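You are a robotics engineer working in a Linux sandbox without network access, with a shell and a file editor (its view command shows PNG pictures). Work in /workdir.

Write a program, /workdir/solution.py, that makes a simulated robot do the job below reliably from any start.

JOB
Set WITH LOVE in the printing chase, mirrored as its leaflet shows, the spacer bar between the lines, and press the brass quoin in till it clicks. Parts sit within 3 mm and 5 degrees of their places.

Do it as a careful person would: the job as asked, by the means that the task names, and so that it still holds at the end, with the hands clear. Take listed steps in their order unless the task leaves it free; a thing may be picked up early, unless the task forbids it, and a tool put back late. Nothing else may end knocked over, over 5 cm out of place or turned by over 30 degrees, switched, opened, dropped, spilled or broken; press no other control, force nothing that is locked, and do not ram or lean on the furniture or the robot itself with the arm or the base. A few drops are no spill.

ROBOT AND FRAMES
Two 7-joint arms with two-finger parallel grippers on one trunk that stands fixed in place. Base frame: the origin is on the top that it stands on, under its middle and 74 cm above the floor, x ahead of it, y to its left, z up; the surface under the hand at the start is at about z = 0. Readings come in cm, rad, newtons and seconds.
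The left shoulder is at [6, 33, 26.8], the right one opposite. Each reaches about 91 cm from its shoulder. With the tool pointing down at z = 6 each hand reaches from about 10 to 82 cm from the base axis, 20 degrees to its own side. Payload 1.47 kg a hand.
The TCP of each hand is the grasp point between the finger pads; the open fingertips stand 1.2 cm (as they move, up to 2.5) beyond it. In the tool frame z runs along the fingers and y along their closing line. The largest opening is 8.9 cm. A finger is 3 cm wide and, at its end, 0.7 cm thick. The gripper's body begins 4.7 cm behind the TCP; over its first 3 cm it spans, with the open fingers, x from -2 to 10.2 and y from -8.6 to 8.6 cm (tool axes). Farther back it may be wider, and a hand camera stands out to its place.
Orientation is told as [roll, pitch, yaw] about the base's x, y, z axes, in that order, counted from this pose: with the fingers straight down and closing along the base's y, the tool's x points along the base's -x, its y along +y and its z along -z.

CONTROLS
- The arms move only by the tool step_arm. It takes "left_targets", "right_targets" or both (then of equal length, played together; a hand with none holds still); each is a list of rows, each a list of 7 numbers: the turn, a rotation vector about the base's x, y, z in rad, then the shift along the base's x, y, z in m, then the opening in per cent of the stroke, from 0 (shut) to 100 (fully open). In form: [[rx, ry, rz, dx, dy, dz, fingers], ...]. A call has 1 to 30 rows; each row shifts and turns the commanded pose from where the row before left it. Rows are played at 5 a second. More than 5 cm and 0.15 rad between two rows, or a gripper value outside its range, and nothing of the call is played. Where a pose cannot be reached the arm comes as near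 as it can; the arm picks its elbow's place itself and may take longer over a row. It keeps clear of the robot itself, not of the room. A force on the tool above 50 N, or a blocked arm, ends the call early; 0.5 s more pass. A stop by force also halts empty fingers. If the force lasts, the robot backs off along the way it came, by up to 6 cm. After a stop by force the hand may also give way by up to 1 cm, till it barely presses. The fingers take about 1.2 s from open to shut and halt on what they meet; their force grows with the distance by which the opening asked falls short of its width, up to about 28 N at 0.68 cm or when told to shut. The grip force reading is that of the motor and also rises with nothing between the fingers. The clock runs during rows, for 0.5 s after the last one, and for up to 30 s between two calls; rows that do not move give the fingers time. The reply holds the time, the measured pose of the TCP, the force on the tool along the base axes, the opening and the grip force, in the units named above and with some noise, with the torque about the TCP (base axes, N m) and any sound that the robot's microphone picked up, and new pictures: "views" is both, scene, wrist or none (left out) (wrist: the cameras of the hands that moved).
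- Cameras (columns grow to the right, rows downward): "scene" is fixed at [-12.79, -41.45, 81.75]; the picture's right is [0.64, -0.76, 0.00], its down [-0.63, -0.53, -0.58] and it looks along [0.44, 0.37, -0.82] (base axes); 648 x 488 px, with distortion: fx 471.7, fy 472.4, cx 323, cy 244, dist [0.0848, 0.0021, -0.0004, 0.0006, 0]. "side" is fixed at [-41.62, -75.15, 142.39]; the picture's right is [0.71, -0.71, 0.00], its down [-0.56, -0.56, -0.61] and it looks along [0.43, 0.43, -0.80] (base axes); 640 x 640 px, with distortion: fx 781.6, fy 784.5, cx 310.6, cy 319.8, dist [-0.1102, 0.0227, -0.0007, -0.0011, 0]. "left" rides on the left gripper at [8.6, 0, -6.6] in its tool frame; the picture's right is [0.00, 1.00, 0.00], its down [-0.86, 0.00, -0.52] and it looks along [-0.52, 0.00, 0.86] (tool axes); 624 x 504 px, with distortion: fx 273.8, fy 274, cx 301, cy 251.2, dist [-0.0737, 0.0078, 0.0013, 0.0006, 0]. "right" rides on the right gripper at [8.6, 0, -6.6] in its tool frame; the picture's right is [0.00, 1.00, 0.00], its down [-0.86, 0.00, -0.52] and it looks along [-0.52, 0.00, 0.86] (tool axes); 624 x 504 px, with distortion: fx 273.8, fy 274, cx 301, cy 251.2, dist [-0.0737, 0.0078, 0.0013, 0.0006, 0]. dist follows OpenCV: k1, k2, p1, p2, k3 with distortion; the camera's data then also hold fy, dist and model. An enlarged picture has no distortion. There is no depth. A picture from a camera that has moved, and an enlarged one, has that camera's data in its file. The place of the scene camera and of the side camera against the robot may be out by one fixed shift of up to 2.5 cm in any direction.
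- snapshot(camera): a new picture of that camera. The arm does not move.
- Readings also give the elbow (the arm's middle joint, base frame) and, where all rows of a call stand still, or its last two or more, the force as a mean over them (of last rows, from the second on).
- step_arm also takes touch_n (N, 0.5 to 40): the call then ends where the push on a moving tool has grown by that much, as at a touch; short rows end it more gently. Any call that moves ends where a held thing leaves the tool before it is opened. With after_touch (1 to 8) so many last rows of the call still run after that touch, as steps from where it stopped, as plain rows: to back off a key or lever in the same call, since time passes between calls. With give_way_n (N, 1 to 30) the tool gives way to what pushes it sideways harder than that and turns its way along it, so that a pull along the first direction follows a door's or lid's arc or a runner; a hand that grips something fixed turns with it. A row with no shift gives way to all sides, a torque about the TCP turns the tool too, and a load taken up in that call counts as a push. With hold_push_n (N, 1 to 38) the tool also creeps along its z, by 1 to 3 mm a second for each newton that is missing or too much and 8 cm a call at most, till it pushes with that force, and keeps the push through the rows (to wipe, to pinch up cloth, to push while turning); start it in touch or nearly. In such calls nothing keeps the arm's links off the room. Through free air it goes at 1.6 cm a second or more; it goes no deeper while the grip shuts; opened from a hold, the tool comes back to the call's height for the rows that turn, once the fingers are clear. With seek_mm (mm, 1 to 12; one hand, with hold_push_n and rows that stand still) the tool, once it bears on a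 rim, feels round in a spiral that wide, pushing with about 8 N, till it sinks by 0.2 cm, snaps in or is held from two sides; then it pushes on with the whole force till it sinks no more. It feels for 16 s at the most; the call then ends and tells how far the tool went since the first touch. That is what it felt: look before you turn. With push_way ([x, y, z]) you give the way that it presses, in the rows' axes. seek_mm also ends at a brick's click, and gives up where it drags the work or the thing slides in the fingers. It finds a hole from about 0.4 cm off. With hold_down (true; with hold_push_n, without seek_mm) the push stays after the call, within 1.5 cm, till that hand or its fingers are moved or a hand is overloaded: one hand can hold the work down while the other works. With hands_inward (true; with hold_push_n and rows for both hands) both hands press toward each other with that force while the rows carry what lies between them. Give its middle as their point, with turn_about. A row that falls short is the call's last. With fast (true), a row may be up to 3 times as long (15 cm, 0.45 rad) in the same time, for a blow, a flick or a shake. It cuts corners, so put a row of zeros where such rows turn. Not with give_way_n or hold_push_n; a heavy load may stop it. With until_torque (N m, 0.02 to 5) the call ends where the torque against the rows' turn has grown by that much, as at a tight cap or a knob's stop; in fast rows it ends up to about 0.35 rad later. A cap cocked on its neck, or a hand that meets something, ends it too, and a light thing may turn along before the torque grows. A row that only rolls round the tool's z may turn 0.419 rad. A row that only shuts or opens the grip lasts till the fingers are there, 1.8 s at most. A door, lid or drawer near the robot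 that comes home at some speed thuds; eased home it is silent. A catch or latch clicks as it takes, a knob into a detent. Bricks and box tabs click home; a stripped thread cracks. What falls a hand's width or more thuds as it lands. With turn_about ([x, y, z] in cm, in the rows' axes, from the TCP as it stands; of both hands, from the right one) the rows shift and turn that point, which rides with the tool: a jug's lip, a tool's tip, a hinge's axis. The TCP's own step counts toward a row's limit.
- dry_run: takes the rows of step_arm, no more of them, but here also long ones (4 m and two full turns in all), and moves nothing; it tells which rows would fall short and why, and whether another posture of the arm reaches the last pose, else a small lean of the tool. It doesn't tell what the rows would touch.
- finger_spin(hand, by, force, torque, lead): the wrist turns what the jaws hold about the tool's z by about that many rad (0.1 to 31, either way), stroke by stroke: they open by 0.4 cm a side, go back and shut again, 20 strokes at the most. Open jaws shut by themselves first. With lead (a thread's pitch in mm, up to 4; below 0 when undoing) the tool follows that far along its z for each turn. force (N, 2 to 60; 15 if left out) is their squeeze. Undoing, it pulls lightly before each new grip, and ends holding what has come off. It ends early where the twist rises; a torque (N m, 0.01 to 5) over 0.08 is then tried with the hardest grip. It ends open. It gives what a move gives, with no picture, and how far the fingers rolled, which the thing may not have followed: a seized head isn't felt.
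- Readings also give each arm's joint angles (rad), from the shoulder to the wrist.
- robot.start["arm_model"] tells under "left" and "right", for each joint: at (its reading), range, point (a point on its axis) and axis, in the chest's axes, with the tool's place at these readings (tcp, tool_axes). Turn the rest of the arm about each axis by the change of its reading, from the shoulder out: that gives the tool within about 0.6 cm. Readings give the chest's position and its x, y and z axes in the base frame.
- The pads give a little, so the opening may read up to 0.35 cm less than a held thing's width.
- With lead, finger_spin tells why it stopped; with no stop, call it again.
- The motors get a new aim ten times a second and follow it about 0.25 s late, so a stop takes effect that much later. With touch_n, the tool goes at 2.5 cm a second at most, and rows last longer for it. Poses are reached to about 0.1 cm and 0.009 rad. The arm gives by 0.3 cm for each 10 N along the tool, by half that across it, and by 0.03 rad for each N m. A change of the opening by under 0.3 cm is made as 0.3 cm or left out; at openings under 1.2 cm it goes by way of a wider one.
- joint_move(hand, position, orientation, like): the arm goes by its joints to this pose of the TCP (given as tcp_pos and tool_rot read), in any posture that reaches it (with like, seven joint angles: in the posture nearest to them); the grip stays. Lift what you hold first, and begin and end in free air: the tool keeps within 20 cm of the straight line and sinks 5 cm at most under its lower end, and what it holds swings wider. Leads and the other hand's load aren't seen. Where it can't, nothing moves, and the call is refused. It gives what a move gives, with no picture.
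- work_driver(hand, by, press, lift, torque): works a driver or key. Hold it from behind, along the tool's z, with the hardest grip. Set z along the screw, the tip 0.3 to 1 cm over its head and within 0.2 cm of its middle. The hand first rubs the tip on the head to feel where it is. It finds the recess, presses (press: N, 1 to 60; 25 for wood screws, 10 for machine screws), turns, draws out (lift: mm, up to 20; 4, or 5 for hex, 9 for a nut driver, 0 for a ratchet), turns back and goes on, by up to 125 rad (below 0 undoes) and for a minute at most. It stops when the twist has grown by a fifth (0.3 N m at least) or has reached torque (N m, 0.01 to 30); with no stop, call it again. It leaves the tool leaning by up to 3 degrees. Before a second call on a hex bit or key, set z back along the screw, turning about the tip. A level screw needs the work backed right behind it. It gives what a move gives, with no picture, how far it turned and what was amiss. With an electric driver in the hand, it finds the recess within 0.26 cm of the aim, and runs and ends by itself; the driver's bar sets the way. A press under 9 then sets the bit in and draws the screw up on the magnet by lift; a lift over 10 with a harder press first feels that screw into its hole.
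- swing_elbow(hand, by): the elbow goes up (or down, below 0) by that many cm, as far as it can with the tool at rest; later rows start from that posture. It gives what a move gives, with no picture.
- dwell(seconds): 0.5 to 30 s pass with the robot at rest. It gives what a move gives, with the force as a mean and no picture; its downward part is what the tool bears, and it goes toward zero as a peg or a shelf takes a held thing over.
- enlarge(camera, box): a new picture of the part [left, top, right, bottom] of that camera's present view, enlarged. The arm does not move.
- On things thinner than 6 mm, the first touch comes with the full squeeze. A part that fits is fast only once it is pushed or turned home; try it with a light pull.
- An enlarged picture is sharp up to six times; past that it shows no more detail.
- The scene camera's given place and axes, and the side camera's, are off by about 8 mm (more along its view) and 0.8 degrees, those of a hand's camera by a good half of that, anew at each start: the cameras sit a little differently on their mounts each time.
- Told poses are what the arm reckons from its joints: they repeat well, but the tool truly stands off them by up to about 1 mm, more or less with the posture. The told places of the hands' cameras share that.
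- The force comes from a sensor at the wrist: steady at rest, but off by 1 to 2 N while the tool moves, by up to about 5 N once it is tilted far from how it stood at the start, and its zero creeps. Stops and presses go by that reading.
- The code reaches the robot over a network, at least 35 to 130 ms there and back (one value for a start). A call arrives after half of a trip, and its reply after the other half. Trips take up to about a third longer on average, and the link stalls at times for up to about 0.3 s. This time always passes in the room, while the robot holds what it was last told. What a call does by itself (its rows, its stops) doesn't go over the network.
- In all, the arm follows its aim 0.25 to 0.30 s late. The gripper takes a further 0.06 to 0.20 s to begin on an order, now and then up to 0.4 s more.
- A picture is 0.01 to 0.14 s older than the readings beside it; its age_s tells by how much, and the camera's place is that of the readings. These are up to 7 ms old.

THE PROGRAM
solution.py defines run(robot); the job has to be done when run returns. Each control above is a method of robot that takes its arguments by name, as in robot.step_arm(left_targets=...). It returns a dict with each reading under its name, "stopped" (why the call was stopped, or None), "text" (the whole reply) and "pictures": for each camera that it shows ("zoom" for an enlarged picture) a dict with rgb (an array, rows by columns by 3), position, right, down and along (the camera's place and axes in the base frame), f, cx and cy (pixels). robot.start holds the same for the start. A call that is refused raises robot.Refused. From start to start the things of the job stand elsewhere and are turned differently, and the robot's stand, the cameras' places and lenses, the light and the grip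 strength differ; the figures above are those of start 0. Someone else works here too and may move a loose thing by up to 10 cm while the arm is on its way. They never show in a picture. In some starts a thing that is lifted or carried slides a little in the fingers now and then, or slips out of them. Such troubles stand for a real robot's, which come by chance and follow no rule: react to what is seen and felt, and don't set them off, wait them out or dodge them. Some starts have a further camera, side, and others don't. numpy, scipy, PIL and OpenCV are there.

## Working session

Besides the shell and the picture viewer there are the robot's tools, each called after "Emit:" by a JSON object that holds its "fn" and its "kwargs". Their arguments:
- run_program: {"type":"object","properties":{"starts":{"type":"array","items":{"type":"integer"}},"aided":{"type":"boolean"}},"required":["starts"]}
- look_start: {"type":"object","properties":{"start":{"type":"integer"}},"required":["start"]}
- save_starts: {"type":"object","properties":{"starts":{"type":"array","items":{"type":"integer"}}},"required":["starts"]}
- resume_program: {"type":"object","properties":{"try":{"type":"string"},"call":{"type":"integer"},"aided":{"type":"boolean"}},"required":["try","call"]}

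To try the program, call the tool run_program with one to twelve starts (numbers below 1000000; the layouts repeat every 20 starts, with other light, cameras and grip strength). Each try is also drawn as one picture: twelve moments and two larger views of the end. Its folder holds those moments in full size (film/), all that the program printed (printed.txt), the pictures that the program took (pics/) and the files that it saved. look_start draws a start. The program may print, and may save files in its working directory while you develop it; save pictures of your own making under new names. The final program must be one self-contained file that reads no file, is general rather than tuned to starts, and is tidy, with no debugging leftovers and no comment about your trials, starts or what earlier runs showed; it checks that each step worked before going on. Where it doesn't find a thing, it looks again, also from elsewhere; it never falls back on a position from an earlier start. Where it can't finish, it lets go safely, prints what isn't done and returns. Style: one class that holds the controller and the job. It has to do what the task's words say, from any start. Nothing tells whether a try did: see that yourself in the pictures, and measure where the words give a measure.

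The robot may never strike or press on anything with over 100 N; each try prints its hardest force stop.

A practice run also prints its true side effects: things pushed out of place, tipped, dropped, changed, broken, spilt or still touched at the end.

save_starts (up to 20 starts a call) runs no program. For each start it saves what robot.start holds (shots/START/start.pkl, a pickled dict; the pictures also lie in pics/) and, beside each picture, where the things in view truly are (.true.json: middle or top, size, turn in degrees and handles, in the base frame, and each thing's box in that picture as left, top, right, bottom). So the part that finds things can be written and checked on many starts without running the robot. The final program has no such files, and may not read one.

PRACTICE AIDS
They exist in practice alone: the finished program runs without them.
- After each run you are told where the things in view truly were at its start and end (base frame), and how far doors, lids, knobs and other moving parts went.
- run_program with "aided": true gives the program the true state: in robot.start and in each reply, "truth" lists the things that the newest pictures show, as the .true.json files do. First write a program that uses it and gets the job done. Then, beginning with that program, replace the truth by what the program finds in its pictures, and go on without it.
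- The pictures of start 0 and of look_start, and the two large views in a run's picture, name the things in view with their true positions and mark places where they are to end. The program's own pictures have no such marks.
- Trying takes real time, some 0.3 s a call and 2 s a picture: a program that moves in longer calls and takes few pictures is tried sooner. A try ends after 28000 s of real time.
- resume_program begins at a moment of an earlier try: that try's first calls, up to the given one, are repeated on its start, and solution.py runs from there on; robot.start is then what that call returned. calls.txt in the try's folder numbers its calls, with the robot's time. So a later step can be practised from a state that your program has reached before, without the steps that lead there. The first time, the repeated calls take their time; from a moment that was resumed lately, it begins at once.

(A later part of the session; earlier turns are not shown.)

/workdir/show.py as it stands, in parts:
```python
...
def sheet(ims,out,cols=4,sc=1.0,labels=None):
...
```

```bash
cd /workdir && cat src/b_pictures.py
```

```text
# ---------------------------------------------------------------- pictures

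def project(view, points):
    local = carry(inverse(view.pose), points)
    return local[..., :2] / np.maximum(local[..., 2:], 0.3) * view.f + view.centre


def on_level(view, pixels, height):
    """Where the rays through these pixels meet a level plane."""
    flat = (np.asarray(pixels, float) - view.centre) / view.f
    rays = np.concatenate([flat, np.ones_like(flat[..., :1])], axis=-1) @ view.pose[:3, :3].T
    return view.pose[:3, 3] + rays * (height - view.pose[2, 3]) / np.minimum(rays[..., 2:], -1e-3)


def sample(image, pixels):
    """The image's values at these pixels, zero outside it."""
    where = np.float32(pixels).reshape(len(pixels), -1, 2)
    values = cv2.remap(image, where, None, cv2.INTER_LINEAR)
    return values.reshape(pixels.shape[:-1] + image.shape[2:])


def paint(image, pixels, value):
    cv2.fillPoly(image, [np.int32(np.round(np.clip(pixels, -9000, 9000) * 8))], value, shift=3)


def open_view(view, boxes):
    """1 where neither the hand's own fingers nor these boxes fill the picture, else 0."""
    free = np.ones(view.rgb.shape[:2], np.float32)
    for solid in list(boxes) + view.fingers:
        points = corners(solid)
        if carry(inverse(view.pose), points)[:, 2].max() > 1:
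            paint(free, cv2.convexHull(np.float32(project(view, points)))[:, 0], 0)
    return free


def tints(rgb):
    """Redness and yellowness, as log ratios that don't depend on the brightness."""
    logs = np.log(cv2.GaussianBlur(np.float32(rgb), (0, 0), 0.7) + 8)
    return logs[..., :2] - logs[..., 1:]


def cross_sections(view, image, points, ways, outward, offsets):
    """The image across each edge point, from inside to outside, with the pixels and normals."""
    pixels = project(view, points)
    tangents = unit(project(view, points + 0.01 * ways) - pixels)
    normals = tangents[:, ::-1] * (1, -1)
    normals *= np.where(((project(view, points + 0.01 * outward) - pixels) * normals).sum(1) < 0, -1, 1)[:, None]
    across = pixels[:, None] + offsets[:, None] * normals[:, None]
    return sum(sample(image, across + k * tangents[:, None]) for k in (-1.5, 0, 1.5)) / 3, pixels, normals


def peaks(curves, offsets):
    """Place and height of each curve's top; the height is 0 where the top is at an end."""
    rows, best = np.arange(len(curves)), curves.argmax(1)
    middle = np.clip(best, 1, curves.shape[1] - 2)
    before, top, after = (curves[rows, middle + k] for k in (-1, 0, 1))
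    fine = np.clip((after - before) / np.maximum(2 * (2 * top - before - after), 1e-9), -0.5, 0.5)
    return offsets[middle] + fine * (offsets[1] - offsets[0]), np.where(best == middle, top, 0)


def settle(pose, sightings, prior, spread, scatter):
    """Moves a pose till its edge points lie on the edges seen.

    A sighting is (view, points in the pose's frame, pixels seen, normals). spread tells how far
    the pose may stray from prior, scatter (cm) from where on an edge counts as a wrong one.
    Gives the pose and each point's miss in cm.
    """
    for _ in range(4):
        slopes, misses = [], []
        for view, points, seen, normals in sightings:
            world = carry(pose, points)
            local = carry(inverse(view.pose), world)
            flat = local[:, :2] / local[:, 2:]
            way = np.c_[normals, -(normals * flat).sum(1)] @ view.pose[:3, :3].T
            slopes.append(np.c_[way, np.cross(world - pose[:3, 3], way)])
            misses.append((((seen - view.centre) / view.f - flat) * normals).sum(1) * local[:, 2])
        slopes, misses = np.vstack(slopes), np.concatenate(misses)
        weights = 1 / (1 + (misses / scatter) ** 2) ** 2 / (3 * scatter) ** 2
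        hold = np.diag(1 / np.square(spread)) if np.ndim(spread) == 1 else spread
        step = np.linalg.solve(slopes.T @ (slopes * weights[:, None]) + hold,
                               slopes.T @ (weights * misses) + hold @ difference(prior, pose))
        pose = nudged(pose, step)
    return pose, misses - slopes @ step


# ---------------------------------------------------------------- the chase in a picture

def spot_chase(view, near, span, yaws):
    """The pose within span of a point that looks most like the chase, and how well it does."""
    scale, pad = 5, 12
    ticks = np.arange(-(span + pad) * scale, (span + pad) * scale + 1) / scale
    plan = np.stack([*np.meshgrid(ticks + near[0], ticks + near[1]), np.full((len(ticks),) * 2, RIM_Z)], -1)
    pixels = project(view, plan)
    light = np.log(cv2.blur(np.float32(view.rgb).mean(2), (3, 3)) + 20)
    tint = tints(view.rgb)
    image = sample(np.dstack([light, tint[..., 1] - 0.5 * tint[..., 0]]), pixels)
    free = sample(open_view(view, []), pixels) > 0.99
    image[~free] = np.median(image[free], axis=0)
    eye = view.pose[:3, 3]

    def drawn(outline, height, yaw):
        points = raised(outline, height) @ turn(yaw * Z).T + np.r_[near[:2], 0]
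        points += (eye - points) * (RIM_Z - height) / (eye[2] - height)
        return np.float32((points[:, :2] - near[:2] + pad) * scale)

    best = (-1.0, None)
    for yaw in yaws:
        pattern = np.zeros((2 * pad * scale + 1,) * 2 + (2,), np.float32)
        rim, well = ([drawn(centred(half), z, yaw) for z in (BED_Z, RIM_Z)] for half in (RIM, WELL))
        paint(pattern, drawn(centred(BED), BED_Z, yaw), (0.5, 0))
        paint(pattern, cv2.convexHull(np.vstack(rim))[:, 0], (-0.5, 0))
        paint(pattern, cv2.intersectConvexConvex(*well)[1][:, 0], (0.7, 0))
        paint(pattern, drawn(rectangle(*BRASS_STRIP), BED_Z, yaw), (0.3, 0.8))
        paint(pattern, drawn(rectangle(*NAME_PLATE), RIM_Z, yaw), (0.4, 0.7))
        _, score, _, where = cv2.minMaxLoc(cv2.matchTemplate(image, pattern, cv2.TM_CCOEFF_NORMED))
        if score > best[0]:
            best = (score, frame([*(np.array(where) / scale - span + near[:2]), 0], turn(yaw * Z)))
    return best[::-1]


def chase_edges(eye):
    """The chase's edges that show from a point in its frame, and how the picture changes across them."""
    edges = []
    for name, outline, height in (("well", centred(WELL), RIM_Z), ("rim", centred(RIM), RIM_Z),
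                                  ("bed", centred(BED), BED_Z), ("plate", rectangle(*NAME_PLATE), RIM_Z + 0.02),
                                  ("strip", rectangle(*BRASS_STRIP), BED_Z + 0.02)):
        flat, ways, outward = along_outline(outline, 0.25, 0.2)
        points = raised(flat, height)
        facing = ((eye - points) * outward).sum(1) / (eye[2] - height)
        at_rim, at_bed = (np.abs(points + (eye - points) * (z - height) / (eye[2] - height))[:, :2]
                          for z in (RIM_Z, BED_Z))
        change = np.tile({"plate": (0.0, -1.0), "strip": (0.0, -1.0), "bed": (-1.0, 0.0)}.get(name, (1.0, 0.0)),
                         (len(points), 1))
        if name == "well":
            change[facing > 0] *= -1
            shows = (facing > 0) | (facing < -0.2)
        elif name == "rim":
            shows = (facing < 0) & (at_bed < BED - 0.2).all(1)
        elif name == "bed":
            shows = (at_rim > RIM + 0.2).any(1)
        else:
            shows = (at_rim < WELL - 0.15).all(1) | (name == "plate")
        edges.append([item[shows] for item in (points, ways, outward, change)])
    return [np.vstack(items) for items in zip(*edges)]


def fit_chase(view, chase, spread, hidden_by=(), reaches=(0.45, 0.25, 0.12, 0.08)):
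    """The chase's pose from its edges in one picture, and the share of them that was found."""
    rgb = np.float32(view.rgb)
    image = np.dstack([rgb.mean(2), rgb[..., :2].mean(2) - rgb[..., 2], open_view(view, hidden_by)])
    prior, share = chase, 0.0
    for reach in reaches:
        points, ways, outward, change = chase_edges(carry(inverse(chase), view.pose[:3, 3]))
        scale = view.f / np.linalg.norm(view.pose[:3, 3] - carry(chase, RIM_Z * Z))
        offsets = np.linspace(-1, 1, 25) * max(reach * scale, 3.0)
        axes = chase[:3, :3].T
        cuts, pixels, normals = cross_sections(view, image, carry(chase, points), ways @ axes, outward @ axes, offsets)
        rise = gaussian_filter1d((cuts[..., :2] * change[:, None]).sum(2), max(1.0, 0.8 / (offsets[1] - offsets[0])),
                                 axis=1, order=1, mode="nearest") / (offsets[1] - offsets[0])
        found, strength = peaks(rise, offsets)
        free = cuts[..., 2].min(1) > 0.99
        good = free & (strength > 2.0)
        if good.sum() < 30:
            return prior, 0.0
        seen = pixels + found[:, None] * normals
        chase, misses = settle(chase, [(view, points[good], seen[good], normals[good])], prior, spread, reach / 2.5)
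        share = (np.abs(misses) < 0.05).sum() / free.sum()
    return chase, share


def find_chase(view, near, span, yaws):
    """The chase's pose in a picture that shows most of it, or None."""
    rough, _ = spot_chase(view, near, span, yaws)
    for offset in product((0, -0.6, 0.6), repeat=2):
        chase, share = fit_chase(view, shifted(rough, [*offset, 0]), np.repeat([1.0, 0.03], 3))
        if share > 0.82:
            return chase
    return None


def solve_mount(sights):
    """How a hand camera truly sits on its mount, and where the chase is for that hand.

    A sight is (the camera's told pose, the chase's pose in the camera's frame).
    """
    first = sights[0][0] @ sights[0][1]

    def unpack(values):
        return frame(values[:3], turn(values[3:6])), frame([*values[6:8], 0], turn(values[8] * Z))

    def misses(values):
        mount, chase = unpack(values)
        each = [difference(told @ mount @ seen, chase) / np.repeat([0.05, 0.003], 3) for told, seen in sights]
        return np.r_[np.ravel(each), values[:3] / 0.5, values[3:6] / 0.01]

    start = np.r_[np.zeros(6), first[:2, 3], np.arctan2(first[1, 0], first[0, 0])]
    result = least_squares(misses, start, loss="soft_l1", f_scale=2.0)
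    return (*unpack(result.x), np.median(np.abs(result.fun)))
```

```bash
cd /workdir && cat src/e_robot.py; echo ------; cat build.sh devlog.py dev_collect.py off.py show.py
```

```text
class Typesetter:
    """The controller and the job."""

    def __init__(self, robot):
        self.robot = robot
        self.now = robot.start
        self.aim = {hand: self.tool(hand) for hand in SIDE}
        self.jaws = {hand: STROKE for hand in SIDE}
        self.mount = {hand: np.eye(4) for hand in SIDE}
        self.shoulder = {hand: np.add(robot.start["arm_model"][hand]["point"][0], robot.start["chest position"])
                         for hand in SIDE}
        self.chase_for = {}
        self.chase = None
        self.leaflet = []
        self.parts = []
        self.active = None

    # ------------------------------------------------------------ moving

    def tool(self, hand):
        axes = Rotation.from_euler("xyz", self.now[f"{hand}_tool_rot"]).as_matrix()
        return frame(self.now[f"{hand}_tcp_pos"], axes @ FINGERS_DOWN)

    def bearing(self, hand, pose):
        way = pose[:3, 3] - self.shoulder[hand]
        return np.arctan2(way[1], way[0])

    def wrist_angle(self, hand, pose):
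        """About what the last joint reads at this pose with the elbow up."""
        return SIDE[hand] * (yaw_and_lean(pose)[0] - self.bearing(hand, pose)) % (2 * np.pi) - np.pi

    def path(self, hand, goals, pace, swing=0.14):
        """Poses at most pace and swing apart, turning the way round that the wrist allows."""
        poses, wrist = [self.aim[hand]], self.now[f"{hand}_joint angles"][6]
        for goal in goals:
            start = poses[-1]
            (yaw, lean), (end_yaw, end_lean) = yaw_and_lean(start), yaw_and_lean(goal)
            spin, sweep = ((angle + np.pi) % (2 * np.pi) - np.pi for angle in (
                end_yaw - yaw, self.bearing(hand, goal) - self.bearing(hand, start)))
            wrist += SIDE[hand] * (spin - sweep)
            if abs(wrist) > np.pi and abs(spin) + abs(sweep) > 0.3:
                spin -= SIDE[hand] * np.sign(wrist) * 2 * np.pi
                wrist -= np.sign(wrist) * 2 * np.pi
            way = goal[:3, 3] - start[:3, 3]
            count = int(max(np.linalg.norm(way) / pace, (abs(spin) + np.linalg.norm(end_lean - lean)) / swing)) + 1
            poses += [frame(start[:3, 3] + share * way, turn(lean + share * (end_lean - lean)) @ tool_axes(yaw + share * spin))
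                      for share in np.arange(1, count + 1) / count]
        return poses

    def rows(self, hand, poses):
        steps = [difference(after, before) for before, after in zip(poses, poses[1:])]
        return [[*step[3:].tolist(), *(step[:3] / 100).tolist(), 100 * self.jaws[hand] / STROKE] for step in steps]

    def reaches(self, hand, goals):
        """Whether the arm can follow these goals from where it stands."""
        rows = self.rows(hand, self.path(hand, goals, 100.0, 1.2))
        try:
            return "fall short" not in self.robot.dry_run(**{f"{hand}_targets": rows})["text"]
        except self.robot.Refused:
            return False

    def move(self, hand, *goals, pace=4.0, **options):
        """Goes through the goals; False if the arm was stopped or fell short."""
        poses = self.path(hand, goals, pace)
        poses += poses[-1:] * (1 if options else 2)
        for first in range(0, len(poses) - 1, 30):
            piece = poses[first:first + 31]
            self.now = self.robot.step_arm(**{f"{hand}_targets": self.rows(hand, piece)}, **options)
            miss = difference(piece[-1], self.tool(hand))
            if self.now["stopped"] or np.linalg.norm(miss[:3]) > 1.0 or np.linalg.norm(miss[3:]) > 0.06:
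                self.aim[hand] = self.tool(hand)
                return False
            self.aim[hand] = piece[-1]
        return True

    def set_jaws(self, hand, opening):
        self.jaws[hand] = float(np.clip(opening, 0, STROKE))
        self.now = self.robot.step_arm(**{f"{hand}_targets": self.rows(hand, [self.aim[hand]] * 4)})
        return self.now[f"{hand}_opening"]

    def lift(self, hand, height):
        return self.move(hand, shifted(self.aim[hand], max(0.0, height - self.aim[hand][2, 3]) * Z))

    def park(self, hand):
        """Takes a hand out to its own side and sets its elbow upright."""
        side = SIDE[hand]
        goal = frame((34, side * 55, 25), tool_axes(side * 2.8))
        self.lift(hand, 14)
        at = self.aim[hand]
        self.move(hand, frame((min(at[0, 3], 34), at[1, 3], max(at[2, 3], 25)), at[:3, :3]), goal)
        if np.abs(self.now[f"{hand}_joint angles"])[[2, 4]].max() > 0.3 or not np.allclose(self.aim[hand], goal):
            like = [-side * self.bearing(hand, goal), -0.3, 0, 2.3, 0, 1.2, self.wrist_angle(hand, goal)]
            try:
                self.now = self.robot.joint_move(hand=hand, position=goal[:3, 3].tolist(),
                                                 orientation=[0, 0, side * 2.8], like=[float(q) for q in like])
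                self.aim[hand] = self.tool(hand)
            except self.robot.Refused:
                print(f"The {hand} arm keeps its posture.")
        if self.active == hand:
            self.active = None

    def use(self, hand):
        """Only one hand is over the board at a time."""
        if self.active not in (None, hand):
            self.park(self.active)
        self.active = hand

    # ------------------------------------------------------------ looking

    def look(self, hand, point=None, radius=None):
        """A sharp picture from a hand's camera: of all it sees, or of a ball round a point."""
        lens = self.robot.start["pictures"][hand]
        size = np.array(lens["rgb"].shape[1::-1])
        low, high = np.zeros(2), size
        if point is not None:
            local = carry(inverse(self.tool(hand) @ frame(CAMERA_PLACE, CAMERA_AXES) @ self.mount[hand]), point)
            flat = local[:2] / max(local[2], 1.0)
            bend = np.polyval([lens["dist"][1], lens["dist"][0], 1], flat @ flat) if "dist" in lens else 1.0
            half = size / size[1] * lens["f"] * radius / max(local[2], 1.0) * np.sqrt(1 + flat @ flat)
            half = np.clip(half, size / 12, size / 2)
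            middle = np.clip(flat * bend * lens["f"] + (lens["cx"], lens["cy"]), half, size - half)
            low, high = middle - half, middle + half
        shot = self.robot.enlarge(camera=hand, box=[int(round(edge)) for edge in (*low, *high)])["pictures"]["zoom"]
        told = frame(shot["position"], Rotation.from_matrix(np.c_[shot["right"], shot["down"], shot["along"]]).as_matrix())
        tool = self.tool(hand)
        return Record(hand=hand, rgb=shot["rgb"], f=shot["f"], centre=np.array([shot["cx"], shot["cy"]]), told=told,
                      pose=told @ self.mount[hand], tool=tool,
                      fingers=finger_boxes(tool, self.now[f"{hand}_opening"] - 0.2)
                      + finger_boxes(tool, self.now[f"{hand}_opening"] + 0.3))

    def vantage(self, point, yaw, distance, slant):
        """The tool's pose whose camera sees a point, slant off the vertical, clear of the fingers."""
        axes = tool_axes(yaw, 0.36 - slant)
        return frame(point - axes @ (CAMERA_PLACE + distance * np.array([-0.35, 0, 0.937])), axes)

    def locate_chase(self):
        for hand, x, y in (("left", 28, 5), ("left", 28, 25), ("right", 28, -15)):
            self.use(hand)
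            self.move(hand, self.vantage(np.array([x, y, 0]), SIDE[hand] * np.pi / 2, 37, 0.05))
            rough, _ = spot_chase(self.look(hand), np.array([x, y]), 18, np.radians(np.arange(-180, 180, 5)))
            yaws = np.arctan2(rough[1, 0], rough[0, 0]) + np.radians(np.arange(-4, 5, 2))
            self.chase = find_chase(self.look(hand, rough[:3, 3] + RIM_Z * Z, 12), rough[:3, 3], 2, yaws)
            if self.chase is not None:
                return
        raise RuntimeError("the chase was not found")

    def calibrate(self, hand):
        """Finds how the hand's camera sits, by looking at the chase from all round."""
        self.use(hand)
        middle, heading = self.chase[:3, 3] * (1, 1, 0), np.arctan2(self.chase[1, 0], self.chase[0, 0])
        sights = []
        for height in (15, 19):
            for yaw, aside in ((1.6, -5), (1.6, 5), (0.4, 0), (1.6, 0), (2.9, 0), (4.2, 0)):
                self.move(hand, frame(middle + (aside, 0, height), tool_axes(SIDE[hand] * yaw, 0.1)))
                view = self.look(hand, middle + RIM_Z * Z, 10)
                seen = find_chase(view, middle, 2, [heading])
                if seen is not None:
                    sights.append((view.told, inverse(view.pose) @ seen))
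            if len(sights) >= 5:
                self.mount[hand], self.chase_for[hand], misfit = solve_mount(sights)
                if misfit < 1.5:
                    self.chase = self.chase_for[hand]
                    return
        raise RuntimeError(f"the {hand} camera could not be calibrated")
------
#!/bin/bash
cd /workdir; cat src/*.py "$@" > solution.py; python3 -m py_compile solution.py

# ---- development logging
import pickle as _pk, time as _tm, traceback as _tb
_LOG=[]
_look=Typesetter.look
def _logged(self,hand,point=None,radius=None):
    v=_look(self,hand,point,radius)
    import inspect
    d={k:x for k,x in vars(v).items() if k!='rgb'}; d['by']=[f.function for f in inspect.stack(0)[1:4]]; d['point']=point; d['t']=self.now['time_s']
    d['jpg']=cv2.imencode('.jpg',v.rgb,[cv2.IMWRITE_JPEG_QUALITY,97,cv2.IMWRITE_JPEG_SAMPLING_FACTOR,cv2.IMWRITE_JPEG_SAMPLING_FACTOR_444])[1]
    d['parts']=[(p.name,p.pose.copy()) for p in self.parts]; d['chase']=self.chase; d['leaflet']=self.leaflet; d['white']=getattr(self,'white',{}).get(hand)
    _LOG.append(d); v.n=len(_LOG)-1
    return v
Typesetter.look=_logged
def _dump(extra=None):
    _pk.dump((_LOG,extra),open('log.pkl','wb'))
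np.set_printoptions(suppress=True,precision=2,linewidth=170)
def run(robot):
    s=Typesetter(robot)
    truth={}
    try:
        s.park('right'); s.park('left'); s.locate_chase(); print('chase',s.chase[:3,3])
        for hand in SIDE:
            s.calibrate(hand); print(hand,s.now['time_s'],difference(s.mount[hand],np.eye(4))*[1,1,1,57,57,57],s.chase[:3,3],np.degrees(np.arctan2(s.chase[1,0],s.chase[0,0])),s.now[hand+'_joint angles'])
            c=s.chase[:3,3]
            if hand=='left':
                for dy in (9,-7):
                    s.move(hand,frame(c+(-2,dy,21),tool_axes(0.15,-0.25))); s.look(hand,c+(26,0,8),24)
            done=set()
            for dy in (4,30) if hand=='left' else (-10,-30):
                s.move(hand,s.vantage(c+(-2,dy,0),SIDE[hand]*np.pi/2,35,0.05)); s.look(hand)
                th=robot.snapshot(camera=hand)['truth']
                for t in th:
                    if 'size' in t: truth[t['name']]=t
                    if ('wooden' in t['name'] or 'quoin' in t['name'] or 'spacer' in t['name']) and abs(t['centre'][1]-c[1]-dy)<17:
                        s.look(hand,np.array(t['centre']),4 if 'wooden' in t['name'] else 7); _LOG[-1]['truth']=t
            print(s.now['time_s'],s.now[hand+'_joint angles'])
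    except Exception: _tb.print_exc()
    _dump(truth); print(' '*3000)
import glob,pickle,json,show,os
src=''.join(open(f).read() for f in sorted(glob.glob('/workdir/src/*.py')))
exec(compile(src,'main','exec'))
np.set_printoptions(suppress=True,precision=3,linewidth=170)
def mkview(p,mount=np.eye(4),opening=8.88):
    told=frame(p['position'],Rotation.from_matrix(np.array([p['right'],p['down'],p['along']]).T).as_matrix())
    tool=told@inverse(frame(CAMERA_PLACE,CAMERA_AXES))
    return Record(rgb=p['rgb'],told=told,pose=told@mount,f=p['f'],centre=np.array([p['cx'],p['cy']]),fingers=finger_boxes(tool,opening),tool=tool)
import cv2,numpy as np
def sheet(ims,out,cols=4,sc=1.0,labels=None):
    o=[]
    for k,im in enumerate(ims):
        im=np.ascontiguousarray(im[:,:,::-1]) if im.ndim==3 else cv2.cvtColor(im,cv2.COLOR_GRAY2BGR)
        if sc!=1: im=cv2.resize(im,None,fx=sc,fy=sc,interpolation=cv2.INTER_AREA if sc<1 else cv2.INTER_CUBIC)
        cv2.putText(im,str(labels[k] if labels else k),(3,14),0,0.5,(0,255,255),1); o.append(im)
    h=max(i.shape[0] for i in o); w=max(i.shape[1] for i in o)
    o=[cv2.copyMakeBorder(i,0,h-i.shape[0],0,w-i.shape[1],0) for i in o]
    while len(o)%cols: o.append(np.zeros_like(o[0]))
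    cv2.imwrite(out,np.vstack([np.hstack(o[r:r+cols]) for r in range(0,len(o),cols)]))
```

```bash
cd /workdir && ls runs runs/006_start7 && cat runs/006_start7/printed.txt | head -20 && python3 - <<'E'
import pickle,cv2,numpy as np,show
for s in (7,4):
    L,tr=pickle.load(open(f'runs/006_start{s}/log.pkl','rb'))
    print(len(L)); 
    for i,d in enumerate(L): print(i,d['hand'],d['by'][:1],d.get('truth',{}).get('name'),round(d['f']))
    ims=[cv2.imdecode(d['jpg'],1) for d in L if d['by'][0]=='run']
    show.sheet(ims,f'v/c{s}.png',5,0.6)
print(tr)
E
```

```text
runs:
002_start0
003_start0
004_start10
005_start5
006_start4
006_start7

runs/006_start7:
calls.txt
film
film.png
log.pkl
pics
printed.txt
solution.py
chase [30.43  2.98 -0.16]
left 40.6 [ 0.35  0.05 -0.05 -0.16 -0.03  0.07] [30.07  3.1   0.  ] -89.84970228299434 [-0.391, -0.473, 1.269, 2.405, 0.436, 0.97, 1.628]
58.5 [0.194, -0.953, -0.499, 2.621, -0.093, 1.447, -1.667]
right 85.3 [-0.06  0.04  0.38 -0.06 -0.18  0.01] [30.01  2.96  0.  ] -90.00342827703463 [-0.668, -0.784, 1.503, 2.197, 0.761, 1.178, 1.489]
94.4 [0.038, -0.937, -0.213, 2.674, 0.14, 1.422, -1.682]
                                                                                                                                                                                                                                                                                                                                                                                                                                                                                                                                                                                                                                                                                                                                                                                                                                                                                                                                                                                                                                                                                                                                                                                                                                                                                                       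                                                                                                                                                                                                                                                                                                                                                                                                                                                                                                                                                                                                                                                                                                                                                                                                                                                                                                                                                                                                                                                                                                                                                                                                                                                                                                                                                                                                                                                                                                                                                                                                                                                                                                                                                                                                                 
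39
0 left ['locate_chase'] None 232
1 left ['locate_chase'] None 647
2 left ['calibrate'] None 486
3 left ['calibrate'] None 490
4 left ['calibrate'] None 513
5 left ['calibrate'] None 515
6 left ['calibrate'] None 515
7 left ['calibrate'] None 511
8 left ['run'] None 311
9 left ['run'] None 348
10 left ['run'] None 232
11 left ['run'] wooden h letter 1599
12 left ['run'] wooden o letter 1581
13 left ['run'] wooden e letter 1528
14 left ['run'] None 232
15 left ['run'] wooden w letter 1610
16 left ['run'] wooden h letter 1522
17 left ['run'] wooden e letter 1020
18 left ['run'] brass spring quoin 850
19 left ['run'] wooden y letter 1608
20 right ['calibrate'] None 491
21 right ['calibrate'] None 493
22 right ['calibrate'] None 517
23 right ['calibrate'] None 516
24 right ['calibrate'] None 518
25 right ['calibrate'] None 512
26 right ['run'] None 232
27 right ['run'] wooden i letter 1543
28 right ['run'] wooden l letter 1546
29 right ['run'] wooden o letter 1216
30 right ['run'] brown spacer bar 1156
31 right ['run'] wooden u letter 1621
32 right ['run'] None 232
33 right ['run'] wooden i letter 1218
34 right ['run'] wooden t letter 1632
35 right ['run'] wooden l letter 1489
36 right ['run'] wooden v letter 1591
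37 right ['run'] brown spacer bar 852
38 right ['run'] wooden u letter 1542
39
0 left ['locate_chase'] None 232
1 left ['locate_chase'] None 647
2 left ['calibrate'] None 484
3 left ['calibrate'] None 490
4 left ['calibrate'] None 511
5 left ['calibrate'] None 513
6 left ['calibrate'] None 511
7 left ['calibrate'] None 509
8 left ['run'] None 307
9 left ['run'] None 343
10 left ['run'] None 232
11 left ['run'] wooden i letter 1460
12 left ['run'] wooden o letter 1595
13 left ['run'] wooden v letter 1169
14 left ['run'] wooden e letter 1526
15 left ['run'] brass spring quoin 1128
16 left ['run'] None 232
17 left ['run'] wooden w letter 1559
18 left ['run'] wooden h letter 1596
19 left ['run'] wooden o letter 1406
20 left ['run'] brass spring quoin 800
21 left ['run'] wooden y letter 1606
22 right ['calibrate'] None 488
23 right ['calibrate'] None 486
24 right ['calibrate'] None 513
25 right ['calibrate'] None 513
26 right ['calibrate'] None 509
27 right ['calibrate'] None 511
28 right ['run'] None 232
29 right ['run'] wooden i letter 1236
30 right ['run'] wooden t letter 1540
31 right ['run'] wooden v letter 1617
32 right ['run'] brown spacer bar 1175
33 right ['run'] wooden u letter 1621
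34 right ['run'] None 232
35 right ['run'] wooden t letter 1481
36 right ['run'] wooden l letter 1534
37 right ['run'] brown spacer bar 865
38 right ['run'] wooden u letter 1541
{'wooden w letter': {'name': 'wooden w letter', 'centre': [33.8, 28.2, 1.8], 'size': [4.0, 3.2, 2.3], 'yaw': -57.0, 'tilt': 0, 'foot_top_z': [0.6, 2.9]}, 'wooden i letter': {'name': 'wooden i letter', 'centre': [47.9, 3.8, 1.2], 'size': [1.4, 3.2, 2.3], 'yaw': 136.0, 'tilt': 0, 'foot_top_z': [0.0, 2.3]}, 'wooden t letter': {'name': 'wooden t letter', 'centre': [45.2, -21.6, 1.5], 'size': [2.6, 3.2, 2.3], 'yaw': 137.0, 'tilt': 12, 'foot_top_z': [0.0, 3.1]}, 'wooden h letter': {'name': 'wooden h letter', 'centre': [38.7, 40.9, 1.2], 'size': [2.8, 3.2, 2.3], 'yaw': 63.0, 'tilt': 0, 'foot_top_z': [0.0, 2.3]}, 'wooden l letter': {'name': 'wooden l letter', 'centre': [13.8, -24.5, 1.2], 'size': [2.3, 3.2, 2.3], 'yaw': 107.0, 'tilt': 0, 'foot_top_z': [0.0, 2.3]}, 'wooden o letter': {'name': 'wooden o letter', 'centre': [18.8, 21.8, 1.5], 'size': [3.0, 3.2, 2.3], 'yaw': -171.0, 'tilt': 13, 'foot_top_z': [0.0, 3.1]}, 'wooden v letter': {'name': 'wooden v letter', 'centre': [22.8, -9.9, 1.8], 'size': [3.0, 3.2, 2.3], 'yaw': 1.0, 'tilt': 0, 'foot_top_z': [0.6, 2.9]}, 'wooden e letter': {'name': 'wooden e letter', 'centre': [45.8, 11.2, 1.5], 'size': [2.5, 3.2, 2.3], 'yaw': -59.0, 'tilt': 11, 'foot_top_z': [0.0, 3.0]}, 'brown spacer bar': {'name': 'brown spacer bar', 'centre': [40.0, -19.0, 1.3], 'size': [10.8, 1.6, 1.4], 'yaw': -90.0, 'tilt': 0, 'foot_top_z': [0.6, 2.0]}, 'brass spring quoin': {'name': 'brass spring quoin', 'centre': [41.7, 24.0, 1.3], 'size': [1.4, 7.9, 2.0], 'yaw': -167.0, 'tilt': 90, 'foot_top_z': [0.6, 2.0]}, 'iron printing chase': {'name': 'iron printing chase', 'centre': [30.0, 3.0, 1.5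], 'size': [18.0, 12.8, 1.8], 'yaw': -90.0, 'tilt': 0, 'foot_top_z': [0.6, 2.4]}, 'type project board': {'name': 'type project board', 'centre': [32.0, 3.0, 0.3], 'size': [66.0, 24.0, 0.6], 'yaw': -90.0, 'tilt': 0, 'foot_top_z': [0.0, 0.6]}, 'wooden y letter': {'name': 'wooden y letter', 'centre': [25.0, 32.1, 1.8], 'size': [3.2, 3.2, 2.3], 'yaw': -89.0, 'tilt': 0, 'foot_top_z': [0.6, 2.9]}, 'greeting leaflet': {'name': 'greeting leaflet', 'centre': [61.5, -0.1, 13.3], 'size': [42.0, 19.3, 26.5], 'yaw': -90.0, 'tilt': 0, 'foot_top_z': [0.0, 26.5]}, 'wooden u letter': {'name': 'wooden u letter', 'centre': [25.0, -19.3, 1.8], 'size': [2.8, 3.2, 2.3], 'yaw': -88.0, 'tilt': 0, 'foot_top_z': [0.6, 2.9]}, 'sealed card blank case': {'name': 'sealed card blank case', 'centre': [59.0, 76.0, 4.7], 'size': [15.4, 20.4, 9.4], 'yaw': -93.0, 'tilt': 0, 'foot_top_z': [0.0, 9.4]}}
```

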